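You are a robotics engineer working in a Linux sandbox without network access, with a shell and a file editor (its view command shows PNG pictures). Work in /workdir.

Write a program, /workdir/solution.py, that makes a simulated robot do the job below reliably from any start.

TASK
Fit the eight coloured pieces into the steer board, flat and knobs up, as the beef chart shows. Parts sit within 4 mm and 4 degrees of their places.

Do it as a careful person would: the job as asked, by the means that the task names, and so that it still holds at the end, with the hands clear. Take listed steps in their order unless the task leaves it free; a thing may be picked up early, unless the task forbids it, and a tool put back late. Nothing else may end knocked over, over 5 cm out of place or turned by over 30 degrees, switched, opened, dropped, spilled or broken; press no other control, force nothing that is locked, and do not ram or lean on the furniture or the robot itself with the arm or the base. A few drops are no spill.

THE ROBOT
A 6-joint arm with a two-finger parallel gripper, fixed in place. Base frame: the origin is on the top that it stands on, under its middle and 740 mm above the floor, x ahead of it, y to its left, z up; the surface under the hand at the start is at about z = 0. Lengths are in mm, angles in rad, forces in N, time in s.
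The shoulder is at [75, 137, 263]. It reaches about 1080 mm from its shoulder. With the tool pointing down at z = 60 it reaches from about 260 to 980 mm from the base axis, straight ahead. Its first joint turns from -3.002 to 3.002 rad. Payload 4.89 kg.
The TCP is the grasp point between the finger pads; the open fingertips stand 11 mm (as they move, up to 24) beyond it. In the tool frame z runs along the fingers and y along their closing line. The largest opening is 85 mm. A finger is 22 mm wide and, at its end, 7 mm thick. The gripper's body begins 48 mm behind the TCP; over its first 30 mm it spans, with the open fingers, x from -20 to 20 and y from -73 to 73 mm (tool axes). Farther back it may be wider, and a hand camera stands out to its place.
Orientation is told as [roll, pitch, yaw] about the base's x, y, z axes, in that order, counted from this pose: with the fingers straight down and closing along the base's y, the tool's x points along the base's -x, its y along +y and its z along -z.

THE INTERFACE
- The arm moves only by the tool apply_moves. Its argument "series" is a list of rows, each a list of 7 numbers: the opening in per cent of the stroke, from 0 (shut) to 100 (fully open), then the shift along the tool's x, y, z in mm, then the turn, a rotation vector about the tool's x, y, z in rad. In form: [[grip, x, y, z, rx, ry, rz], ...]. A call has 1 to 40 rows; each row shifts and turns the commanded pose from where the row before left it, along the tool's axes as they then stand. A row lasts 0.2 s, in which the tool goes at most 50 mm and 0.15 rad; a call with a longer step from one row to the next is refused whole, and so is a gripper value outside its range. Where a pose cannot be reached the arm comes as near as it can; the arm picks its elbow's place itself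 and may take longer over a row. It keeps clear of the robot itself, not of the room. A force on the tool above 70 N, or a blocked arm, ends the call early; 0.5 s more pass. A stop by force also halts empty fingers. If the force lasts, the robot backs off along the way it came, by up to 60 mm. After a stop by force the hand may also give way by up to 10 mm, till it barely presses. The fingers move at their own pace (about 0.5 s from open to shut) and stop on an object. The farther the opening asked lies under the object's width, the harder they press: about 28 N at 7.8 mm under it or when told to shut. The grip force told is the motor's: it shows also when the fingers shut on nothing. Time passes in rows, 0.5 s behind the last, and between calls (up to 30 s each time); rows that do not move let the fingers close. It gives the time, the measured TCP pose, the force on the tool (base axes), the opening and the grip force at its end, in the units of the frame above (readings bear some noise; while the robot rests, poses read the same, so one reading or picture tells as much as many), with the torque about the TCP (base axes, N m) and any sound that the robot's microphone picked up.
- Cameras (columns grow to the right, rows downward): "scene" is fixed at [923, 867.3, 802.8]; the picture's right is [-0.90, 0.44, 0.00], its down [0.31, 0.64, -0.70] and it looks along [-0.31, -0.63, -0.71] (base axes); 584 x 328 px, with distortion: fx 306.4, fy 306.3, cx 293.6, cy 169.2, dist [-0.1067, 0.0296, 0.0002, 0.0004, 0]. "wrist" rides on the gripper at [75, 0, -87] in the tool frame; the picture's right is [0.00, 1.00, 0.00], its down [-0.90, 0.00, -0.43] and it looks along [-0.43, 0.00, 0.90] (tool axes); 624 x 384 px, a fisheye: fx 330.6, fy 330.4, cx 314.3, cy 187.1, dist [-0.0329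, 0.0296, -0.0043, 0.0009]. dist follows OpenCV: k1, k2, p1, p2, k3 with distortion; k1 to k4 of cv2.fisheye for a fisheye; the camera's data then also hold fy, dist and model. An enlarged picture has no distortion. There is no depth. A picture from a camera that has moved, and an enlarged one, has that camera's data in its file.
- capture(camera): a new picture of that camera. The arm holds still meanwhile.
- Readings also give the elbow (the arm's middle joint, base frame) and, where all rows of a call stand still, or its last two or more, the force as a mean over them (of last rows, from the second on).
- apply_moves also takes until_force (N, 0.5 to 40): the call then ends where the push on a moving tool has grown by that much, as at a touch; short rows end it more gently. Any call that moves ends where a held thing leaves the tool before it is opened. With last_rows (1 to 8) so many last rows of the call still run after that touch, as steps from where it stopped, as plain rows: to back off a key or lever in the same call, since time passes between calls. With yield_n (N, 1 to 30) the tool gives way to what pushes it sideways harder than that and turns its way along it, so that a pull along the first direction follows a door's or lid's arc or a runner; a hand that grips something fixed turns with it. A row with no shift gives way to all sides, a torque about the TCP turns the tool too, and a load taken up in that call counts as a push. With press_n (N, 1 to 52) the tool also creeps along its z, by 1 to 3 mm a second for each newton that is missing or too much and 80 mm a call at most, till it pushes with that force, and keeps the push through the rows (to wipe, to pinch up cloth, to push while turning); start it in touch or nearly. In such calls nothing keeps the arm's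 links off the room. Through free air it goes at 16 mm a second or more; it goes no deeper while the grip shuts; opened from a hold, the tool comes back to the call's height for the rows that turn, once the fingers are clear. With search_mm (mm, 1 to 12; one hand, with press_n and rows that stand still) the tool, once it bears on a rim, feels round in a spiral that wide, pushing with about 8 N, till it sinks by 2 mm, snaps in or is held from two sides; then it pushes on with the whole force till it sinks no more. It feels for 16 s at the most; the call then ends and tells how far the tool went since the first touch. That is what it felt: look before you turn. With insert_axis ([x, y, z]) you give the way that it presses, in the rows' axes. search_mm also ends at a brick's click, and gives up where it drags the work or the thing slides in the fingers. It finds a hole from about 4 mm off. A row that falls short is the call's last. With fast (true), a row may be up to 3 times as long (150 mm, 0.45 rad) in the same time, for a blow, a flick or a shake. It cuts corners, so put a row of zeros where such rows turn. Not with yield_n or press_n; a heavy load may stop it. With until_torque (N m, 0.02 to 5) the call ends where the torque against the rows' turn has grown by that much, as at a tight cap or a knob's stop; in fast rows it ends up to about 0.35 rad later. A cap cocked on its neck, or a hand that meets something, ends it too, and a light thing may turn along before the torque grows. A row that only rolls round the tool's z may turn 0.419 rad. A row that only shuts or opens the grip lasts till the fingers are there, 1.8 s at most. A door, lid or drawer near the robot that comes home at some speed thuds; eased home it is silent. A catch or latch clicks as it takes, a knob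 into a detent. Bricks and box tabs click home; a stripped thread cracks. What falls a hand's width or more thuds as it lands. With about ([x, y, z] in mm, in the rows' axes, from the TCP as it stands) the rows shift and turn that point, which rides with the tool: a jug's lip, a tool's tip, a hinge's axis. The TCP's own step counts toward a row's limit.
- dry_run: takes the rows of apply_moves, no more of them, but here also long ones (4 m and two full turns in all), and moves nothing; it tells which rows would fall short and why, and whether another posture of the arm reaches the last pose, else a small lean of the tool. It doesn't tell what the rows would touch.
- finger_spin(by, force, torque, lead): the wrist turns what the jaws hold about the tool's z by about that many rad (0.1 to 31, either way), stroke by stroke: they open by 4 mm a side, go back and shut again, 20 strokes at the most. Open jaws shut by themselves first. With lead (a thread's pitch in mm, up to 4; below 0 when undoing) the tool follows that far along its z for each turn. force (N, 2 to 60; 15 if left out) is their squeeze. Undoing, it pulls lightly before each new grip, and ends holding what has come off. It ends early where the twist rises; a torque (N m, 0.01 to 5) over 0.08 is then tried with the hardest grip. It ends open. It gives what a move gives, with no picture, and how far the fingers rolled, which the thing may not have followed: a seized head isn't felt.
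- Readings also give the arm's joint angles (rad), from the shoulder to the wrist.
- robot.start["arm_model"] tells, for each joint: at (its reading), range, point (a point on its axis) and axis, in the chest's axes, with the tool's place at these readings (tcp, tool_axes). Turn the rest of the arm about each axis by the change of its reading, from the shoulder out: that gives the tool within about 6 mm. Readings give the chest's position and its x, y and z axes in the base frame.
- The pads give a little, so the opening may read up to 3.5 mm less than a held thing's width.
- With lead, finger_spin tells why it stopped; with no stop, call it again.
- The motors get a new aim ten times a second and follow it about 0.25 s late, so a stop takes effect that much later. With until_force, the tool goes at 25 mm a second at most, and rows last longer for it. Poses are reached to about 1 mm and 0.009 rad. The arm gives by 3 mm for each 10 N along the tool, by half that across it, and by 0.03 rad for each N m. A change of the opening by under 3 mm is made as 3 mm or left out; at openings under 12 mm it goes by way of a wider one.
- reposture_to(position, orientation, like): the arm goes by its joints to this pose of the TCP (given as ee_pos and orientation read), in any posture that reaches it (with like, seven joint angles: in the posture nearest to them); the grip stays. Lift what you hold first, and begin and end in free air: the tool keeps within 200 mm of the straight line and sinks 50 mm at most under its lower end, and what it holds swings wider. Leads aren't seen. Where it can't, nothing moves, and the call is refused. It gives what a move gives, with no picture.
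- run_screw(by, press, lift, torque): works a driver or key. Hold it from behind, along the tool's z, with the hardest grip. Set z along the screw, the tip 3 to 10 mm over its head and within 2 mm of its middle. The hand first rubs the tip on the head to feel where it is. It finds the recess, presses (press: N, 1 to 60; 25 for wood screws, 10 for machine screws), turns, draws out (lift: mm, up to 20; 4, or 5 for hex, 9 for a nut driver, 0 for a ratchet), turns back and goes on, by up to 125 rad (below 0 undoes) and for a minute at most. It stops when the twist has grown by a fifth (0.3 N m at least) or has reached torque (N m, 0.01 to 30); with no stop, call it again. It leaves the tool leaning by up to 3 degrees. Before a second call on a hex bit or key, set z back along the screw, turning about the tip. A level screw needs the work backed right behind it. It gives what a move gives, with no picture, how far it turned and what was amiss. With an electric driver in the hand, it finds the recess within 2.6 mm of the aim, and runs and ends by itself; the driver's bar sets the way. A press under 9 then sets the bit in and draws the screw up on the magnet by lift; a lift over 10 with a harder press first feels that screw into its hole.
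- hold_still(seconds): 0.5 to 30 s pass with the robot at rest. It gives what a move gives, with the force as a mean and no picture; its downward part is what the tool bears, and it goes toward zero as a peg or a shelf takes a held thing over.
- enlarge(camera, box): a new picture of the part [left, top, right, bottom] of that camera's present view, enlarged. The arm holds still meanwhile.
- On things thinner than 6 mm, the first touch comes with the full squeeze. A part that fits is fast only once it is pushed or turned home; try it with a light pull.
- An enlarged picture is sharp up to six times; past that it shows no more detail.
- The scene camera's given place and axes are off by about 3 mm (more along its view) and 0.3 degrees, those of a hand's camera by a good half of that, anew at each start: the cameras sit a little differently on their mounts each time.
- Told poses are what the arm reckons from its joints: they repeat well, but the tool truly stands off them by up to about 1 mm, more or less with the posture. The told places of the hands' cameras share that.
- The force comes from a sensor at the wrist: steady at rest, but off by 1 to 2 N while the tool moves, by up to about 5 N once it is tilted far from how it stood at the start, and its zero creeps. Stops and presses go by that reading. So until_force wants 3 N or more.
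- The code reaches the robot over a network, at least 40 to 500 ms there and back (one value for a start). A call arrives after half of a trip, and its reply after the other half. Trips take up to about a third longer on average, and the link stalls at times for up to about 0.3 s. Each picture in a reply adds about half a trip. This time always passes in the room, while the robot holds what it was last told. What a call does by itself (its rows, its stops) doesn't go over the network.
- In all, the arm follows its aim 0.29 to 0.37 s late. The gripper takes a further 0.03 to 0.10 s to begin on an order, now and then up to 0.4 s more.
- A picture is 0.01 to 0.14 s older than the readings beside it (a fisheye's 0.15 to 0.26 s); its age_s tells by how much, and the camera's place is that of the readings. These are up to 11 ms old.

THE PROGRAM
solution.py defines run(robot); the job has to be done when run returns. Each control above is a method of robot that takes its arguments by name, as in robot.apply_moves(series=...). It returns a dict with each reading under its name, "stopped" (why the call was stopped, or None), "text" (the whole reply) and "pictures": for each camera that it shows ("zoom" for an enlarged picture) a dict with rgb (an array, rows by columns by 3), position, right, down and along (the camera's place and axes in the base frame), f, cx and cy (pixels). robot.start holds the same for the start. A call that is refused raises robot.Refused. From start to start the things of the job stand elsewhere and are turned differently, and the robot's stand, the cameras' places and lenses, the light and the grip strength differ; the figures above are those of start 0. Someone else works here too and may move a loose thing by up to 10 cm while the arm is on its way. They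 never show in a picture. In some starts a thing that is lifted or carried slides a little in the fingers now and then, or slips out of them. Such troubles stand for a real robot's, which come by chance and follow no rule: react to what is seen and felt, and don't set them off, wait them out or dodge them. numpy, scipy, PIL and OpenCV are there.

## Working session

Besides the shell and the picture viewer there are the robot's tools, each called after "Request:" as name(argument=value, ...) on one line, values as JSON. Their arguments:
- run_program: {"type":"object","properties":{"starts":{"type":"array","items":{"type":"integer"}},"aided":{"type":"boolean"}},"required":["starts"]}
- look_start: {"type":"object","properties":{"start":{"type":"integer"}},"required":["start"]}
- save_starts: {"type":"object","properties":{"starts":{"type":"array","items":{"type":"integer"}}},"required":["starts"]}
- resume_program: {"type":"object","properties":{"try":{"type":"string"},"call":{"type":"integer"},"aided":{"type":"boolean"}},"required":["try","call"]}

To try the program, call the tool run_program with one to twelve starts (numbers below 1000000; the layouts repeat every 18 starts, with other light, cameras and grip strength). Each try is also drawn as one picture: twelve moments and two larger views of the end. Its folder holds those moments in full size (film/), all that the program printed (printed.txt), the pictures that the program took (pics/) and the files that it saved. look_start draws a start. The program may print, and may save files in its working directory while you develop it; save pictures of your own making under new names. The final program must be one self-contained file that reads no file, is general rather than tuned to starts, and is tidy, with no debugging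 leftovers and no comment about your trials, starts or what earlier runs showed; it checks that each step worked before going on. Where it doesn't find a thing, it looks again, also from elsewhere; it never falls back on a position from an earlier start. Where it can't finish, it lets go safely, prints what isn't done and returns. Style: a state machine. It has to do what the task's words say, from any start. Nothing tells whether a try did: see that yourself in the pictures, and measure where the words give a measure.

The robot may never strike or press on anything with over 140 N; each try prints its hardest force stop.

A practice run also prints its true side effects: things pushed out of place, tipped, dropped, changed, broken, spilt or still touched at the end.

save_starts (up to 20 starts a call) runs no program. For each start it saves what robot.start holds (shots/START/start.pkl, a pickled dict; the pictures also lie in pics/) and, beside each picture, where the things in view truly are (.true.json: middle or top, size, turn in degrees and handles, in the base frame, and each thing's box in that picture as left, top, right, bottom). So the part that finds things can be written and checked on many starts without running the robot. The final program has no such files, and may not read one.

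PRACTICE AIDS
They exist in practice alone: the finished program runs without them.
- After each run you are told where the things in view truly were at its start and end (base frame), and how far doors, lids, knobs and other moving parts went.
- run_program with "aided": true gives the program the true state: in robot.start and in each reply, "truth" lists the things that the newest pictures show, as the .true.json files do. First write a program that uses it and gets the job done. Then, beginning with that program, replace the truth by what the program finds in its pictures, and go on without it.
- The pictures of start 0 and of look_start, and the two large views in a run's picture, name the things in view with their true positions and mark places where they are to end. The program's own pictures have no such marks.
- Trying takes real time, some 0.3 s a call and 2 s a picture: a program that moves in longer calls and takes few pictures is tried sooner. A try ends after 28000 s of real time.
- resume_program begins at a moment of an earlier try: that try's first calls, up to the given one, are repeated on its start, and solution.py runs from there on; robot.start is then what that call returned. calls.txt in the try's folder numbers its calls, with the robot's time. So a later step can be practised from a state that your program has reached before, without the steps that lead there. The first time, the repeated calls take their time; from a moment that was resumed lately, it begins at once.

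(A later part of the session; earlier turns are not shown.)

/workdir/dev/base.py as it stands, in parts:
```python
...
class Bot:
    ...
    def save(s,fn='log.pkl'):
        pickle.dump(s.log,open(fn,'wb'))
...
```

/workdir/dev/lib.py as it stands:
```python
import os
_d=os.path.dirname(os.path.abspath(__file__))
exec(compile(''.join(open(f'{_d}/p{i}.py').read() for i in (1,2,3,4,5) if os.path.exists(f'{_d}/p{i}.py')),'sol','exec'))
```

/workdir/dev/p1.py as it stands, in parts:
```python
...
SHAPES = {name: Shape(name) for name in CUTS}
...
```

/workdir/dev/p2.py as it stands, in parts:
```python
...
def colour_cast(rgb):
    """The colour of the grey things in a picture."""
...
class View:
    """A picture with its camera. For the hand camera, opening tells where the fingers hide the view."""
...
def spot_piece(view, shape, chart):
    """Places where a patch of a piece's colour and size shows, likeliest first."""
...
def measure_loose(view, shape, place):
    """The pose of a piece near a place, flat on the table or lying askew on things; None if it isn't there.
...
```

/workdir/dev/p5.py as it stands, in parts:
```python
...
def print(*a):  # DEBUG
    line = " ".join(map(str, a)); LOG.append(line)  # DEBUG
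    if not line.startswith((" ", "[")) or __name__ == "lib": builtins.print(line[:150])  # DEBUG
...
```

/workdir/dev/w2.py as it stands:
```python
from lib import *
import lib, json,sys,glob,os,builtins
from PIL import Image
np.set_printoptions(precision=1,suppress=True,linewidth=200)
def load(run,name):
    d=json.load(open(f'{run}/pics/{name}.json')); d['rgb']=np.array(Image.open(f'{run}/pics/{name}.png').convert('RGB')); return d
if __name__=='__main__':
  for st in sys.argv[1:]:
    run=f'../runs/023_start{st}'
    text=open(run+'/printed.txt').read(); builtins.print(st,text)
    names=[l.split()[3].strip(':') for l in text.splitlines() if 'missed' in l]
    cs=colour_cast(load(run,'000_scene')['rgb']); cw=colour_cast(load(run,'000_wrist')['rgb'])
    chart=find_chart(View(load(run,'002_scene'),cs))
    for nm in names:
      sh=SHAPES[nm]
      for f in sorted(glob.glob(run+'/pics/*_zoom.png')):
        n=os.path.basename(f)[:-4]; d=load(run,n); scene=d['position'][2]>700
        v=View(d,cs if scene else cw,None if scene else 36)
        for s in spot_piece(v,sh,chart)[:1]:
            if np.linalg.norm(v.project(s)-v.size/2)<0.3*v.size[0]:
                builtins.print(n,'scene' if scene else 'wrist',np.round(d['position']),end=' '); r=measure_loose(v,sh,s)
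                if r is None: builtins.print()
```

```bash
cd /workdir/dev && sed -i "s#run=f'../runs/023_start{st}'#run=glob.glob(f'../runs/02[345]_start{st}')[0]#" w2.py && (python w2.py 139 141 142 126 127 > /tmp/a.txt & python w2.py 128 131 132 134 > /tmp/b.txt; wait); cat /tmp/a.txt /tmp/b.txt | grep -v '^$' | awk '/^[0-9]+ /{n=0; print substr($0,1,70); next} /loose/{ if (n++<6) print substr($0,1,110)}'; ls ../runs/025_start130/pics | grep png | head -32 | tr '\n' ' '; sed -n 38,80p ../runs/025_start130/calls.txt | tr '\n' ';'
```

```text
139 Setback with the chuck: the fingers missed the knob
045_zoom scene [ 616. 1040. 1262.]    loose chuck 2.04 [ 270.5 -151.2   -0.3] 0.2
049_zoom wrist [ 268. -139.  215.]    loose chuck 2.05 [ 279.8 -139.     0.3] 0.1
068_zoom scene [ 616. 1040. 1262.]    loose chuck 2.05 [338.1 -79.1  -0.3] 0.2
072_zoom wrist [307. -48. 208.]    loose chuck 2.05 [347.  -67.3  -0.3] 0.1
098_zoom wrist [538.  70. 281.]    loose chuck 1.91 [487.4 162.7   7.3] 0.1
132_zoom wrist [533.  70. 280.]    loose chuck 1.89 [487.8 162.8   7.7] 0.4
141 Setback with the round: a move ended early (stopped in row 20: the
232_zoom wrist [ 880. -818.  486.]    loose brisket 2.05 [869.7 -36.2  -0.7] 0.2
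235_zoom wrist [826. -26. 209.]    loose brisket 2.04 [871.1 -40.2   1.5] 0.0
255_zoom wrist [756. -45. 206.]    loose brisket 2.05 [802.  -62.3   1.6] 0.0
283_zoom wrist [415.   1. 280.]    loose brisket 1.88 [347.8  40.9  12.2] 0.1
311_zoom wrist [415.   2. 280.]    loose brisket 1.86 [347.8  41.   12.1] 0.3
352_zoom wrist [417.  -2. 280.]    loose brisket 2.05 [347.6  41.   10.7] 0.1
142 Setback with the brisket: the fingers missed the knob
184_zoom wrist [ 243. -267.  246.]    loose brisket 1.94 [ 249.6 -272.4    0.2] 0.0
187_zoom wrist [ 207. -259.  208.]    loose brisket 2.05 [ 250.8 -273.2   -0.2] 0.0
210_zoom wrist [ 174. -218.  213.]    loose brisket 2.04 [ 187.4 -218.9    0. ] 0.0
245_zoom wrist [487. 130. 280.]    loose brisket 1.82 [537.5 195.7   9.1] 0.4
279_zoom wrist [486. 133. 280.]    loose brisket 1.82 [537.6 195.7   9.2] 0.4
314_zoom wrist [488. 131. 281.]    loose brisket 2.01 [538.5 196.3   6.7] 0.1
126 Setback with the round: the fingers missed the knob
013_zoom scene [ 690.  738. 1014.]    loose round 2.05 [894.7 363.9  -1.9] 0.1
016_zoom wrist [904. 261. 182.]    loose round 1.97 [895.7 368.8  -0.4] 0.1
036_zoom scene [ 690.  738. 1014.]    loose round 2.01 [985.2 360.5  -0.4] 0.1
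040_zoom wrist [979. 350. 214.]    loose round 2.05 [985.7 364.4  -0.4] 0.1
073_zoom wrist [557. 190. 281.]    loose round 1.87 [474.7 251.3   9.4] 0.4
105_zoom wrist [593. 235. 275.]    loose round 1.86 [472.  251.7   5.3] 0.1
127 Setback with the round: the fingers missed the knob
012_zoom scene [ 620. 1504. 1344.]    loose round 2.05 [883.1 384.   -0.2] 0.1
016_zoom wrist [875. 429. 207.]    loose round 2.05 [888.9 388.6  -0.1] 0.2
036_zoom scene [ 620. 1504. 1344.]    loose round 2.05 [826.1 450.5   0. ] 0.1
040_zoom wrist [865. 515. 196.]    loose round 1.99 [831.8 453.8   0.1] 0.0
073_zoom wrist [562. 112. 280.]    loose round 2.05 [500.4  28.4  10.2] 0.1
105_zoom wrist [562. 113. 279.]    loose round 2.05 [500.5  28.6  10.2] 0.1
128 Setback with the loin: the fingers missed the knob
147_zoom scene [1305. -627.  852.]    loose loin 2.05 [ 364.4 -159.9   -2.8] 0.5
150_zoom wrist [ 314. -105.  195.]    loose loin 2.05 [ 362.3 -153.3    0.4] 0.1
168_zoom scene [1305. -627.  852.]    loose loin 2.05 [ 311.6 -228.8   -3. ] 0.5
171_zoom wrist [ 265. -170.  195.]    loose loin 2.05 [ 309.2 -221.8    0.7] 0.1
201_zoom wrist [ 625. -167.  280.]    loose loin 2.03 [ 581.3 -147.     9.8] 0.0
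231_zoom wrist [ 628. -166.  280.]    loose loin 2.02 [ 581.1 -147.1    9.6] 0.0
131 Setback with the chuck: the fingers missed the knob
079_zoom scene [ 648. 1516.  893.]    loose chuck 2.03 [358.5 175.6  -1.3] 0.0
082_zoom wrist [310. 118. 195.]    loose chuck 2.05 [357.  180.2  -2.1] 0.1
101_zoom scene [ 648. 1516.  893.]    loose chuck 2.05 [329.2 271.3  -1.1] 0.0
104_zoom wrist [347. 196. 197.]    loose chuck 1.99 [326.6 278.   -3.8] 0.1
130_zoom wrist [594. 322. 280.]    loose chuck 1.92 [552.8 417.2   3.9] 0.1
160_zoom wrist [595. 322. 280.]    loose chuck 1.92 [553.  417.2   4.3] 0.1
132 Setback with the plate: the fingers missed the knob
257_zoom scene [1157.   61. 1022.]    loose plate 2.05 [ 889.9 -417.    -0.6] 0.1
260_zoom wrist [ 795. -378.  182.]    loose plate 1.94 [ 884.4 -415.    -1.1] 0.1
277_zoom scene [1157.   61. 1022.]    loose plate 2.05 [ 838.2 -459.2   -0.8] 0.1
280_zoom wrist [ 743. -419.  181.]    loose plate 1.97 [ 832.4 -456.7   -1.1] 0.1
308_zoom wrist [ 590. -258.  280.]    loose plate 2.05 [ 612.4 -246.2    8.4] 0.2
134 Setback with the round: the fingers missed the knob
012_zoom scene [ 716. 1092. 1129.]    loose round 2.03 [1071.8  265.3    1.5] 0.3
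016_zoom wrist [1010.  280.  206.]    loose round 2.04 [1065.5  275.7   -1.2] 0.0
035_zoom scene [ 716. 1092. 1129.]    loose round 2.01 [1135.6  236.1    1.5] 0.4
043_zoom scene [ 716. 1092. 1129.]    loose round 2.01 [1135.6  236.1    1.6] 0.4
295_zoom scene [ 716. 1092. 1129.]    loose round 2.0 [1135.6  236.     1.5] 0.4
302_zoom scene [ 716. 1092. 1129.]    loose round 2.02 [1135.6  236.1    1.5] 0.4
000_scene.png 000_wrist.png 002_scene.png 003_scene.png 007_zoom.png 011_zoom.png 012_scene.png 013_zoom.png 017_zoom.png 030_wrist.png 035_wrist.png 039_wrist.png 045_wrist.png 058_zoom.png 059_scene.png 060_zoom.png 064_zoom.png 080_zoom.png 085_zoom.png 099_zoom.png 102_zoom.png 113_wrist.png 117_wrist.png 128_zoom.png 129_scene.png 130_zoom.png 133_zoom.png 143_wrist.png 147_wrist.png 149_wrist.png 160_zoom.png 161_scene.png 38 71.0 s apply_moves;39 72.7 s apply_moves;40 74.1 s apply_moves;41 75.2 s apply_moves;42 77.0 s apply_moves;43 79.0 s apply_moves;44 79.3 s dry_run;45 83.0 s apply_moves;46 83.3 s enlarge;47 84.0 s capture;48 84.6 s enlarge;49 85.4 s dry_run;50 89.5 s apply_moves;51 89.8 s enlarge;52 90.6 s dry_run;53 92.8 s apply_moves;54 95.2 s apply_moves;55 96.5 s apply_moves;56 97.7 s apply_moves;57 99.9 s apply_moves;58 100.2 s dry_run;59 104.8 s apply_moves;60 106.1 s apply_moves;61 107.3 s apply_moves;62 107.6 s dry_run;63 111.4 s apply_moves;64 111.7 s enlarge;65 112.9 s dry_run;66 119.0 s apply_moves;67 119.3 s enlarge;68 120.3 s dry_run;69 122.5 s apply_moves;70 125.0 s apply_moves;71 126.4 s apply_moves;72 127.5 s apply_moves;73 129.3 s apply_moves;74 131.3 s apply_moves;75 132.4 s apply_moves;76 133.6 s apply_moves;77 133.9 s dry_run;78 136.3 s apply_moves;79 136.5 s enlarge;80 137.8 s dry_run;
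```

```bash
cd /workdir/dev && python - <<'EOF'
from PIL import Image, ImageDraw
ns=['064_zoom','080_zoom','085_zoom','099_zoom','102_zoom','128_zoom']
M=Image.new('RGB',(1500,810))
for i,n in enumerate(ns):
    im=Image.open(f'../runs/025_start130/pics/{n}.png').convert('RGB').resize((500,403)); ImageDraw.Draw(im).text((4,4),n,fill='yellow'); M.paste(im,(i%3*500,i//3*405))
M.save('/tmp/m130.png')
EOF
cat > w6.py <<'EOF'
from w2 import *
run='../runs/025_start130'; cs=colour_cast(load(run,'000_scene')['rgb']); cw=colour_cast(load(run,'000_wrist')['rgb']); sh=SHAPES['chuck']
for n in ['064_zoom','080_zoom','085_zoom','099_zoom','102_zoom']:
    v=View(load(run,n),cw,36); builtins.print(n,v.origin)
    for s in spot_piece(v,sh,None)[:1]: measure_loose(v,sh,s)
EOF
python w6.py
```

```text
064_zoom [ 101.7 -269.4  207. ]
   loose chuck 2.05 [ 119.  -295.6    1. ] 0.0
080_zoom [ 437.7 -584.7  280.2]
   loose chuck 1.68 [ 362.1 -529.7   18.3] 0.2
085_zoom [ 343.7 -456.5  215.5]
   loose chuck 1.71 [ 360.4 -527.8   14.5] 0.2
099_zoom [ 427.8 -515.3  273. ]
   loose chuck 1.99 [ 356.4 -530.8   17.9] 8.7
102_zoom [ 344.2 -486.3  220. ]
   loose chuck 1.99 [ 357.1 -530.7   19.1] 9.0
```

View /tmp/m130.png

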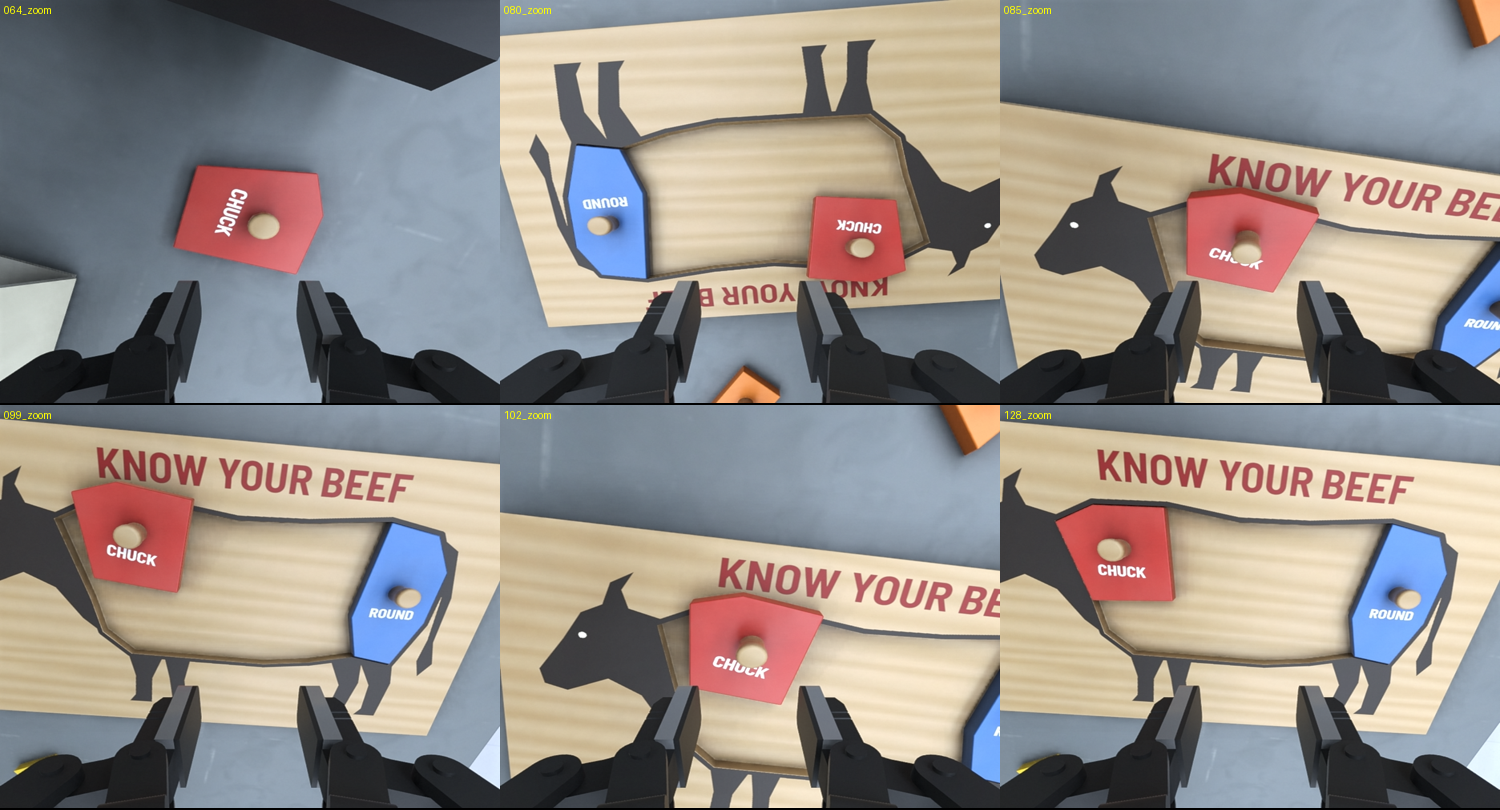

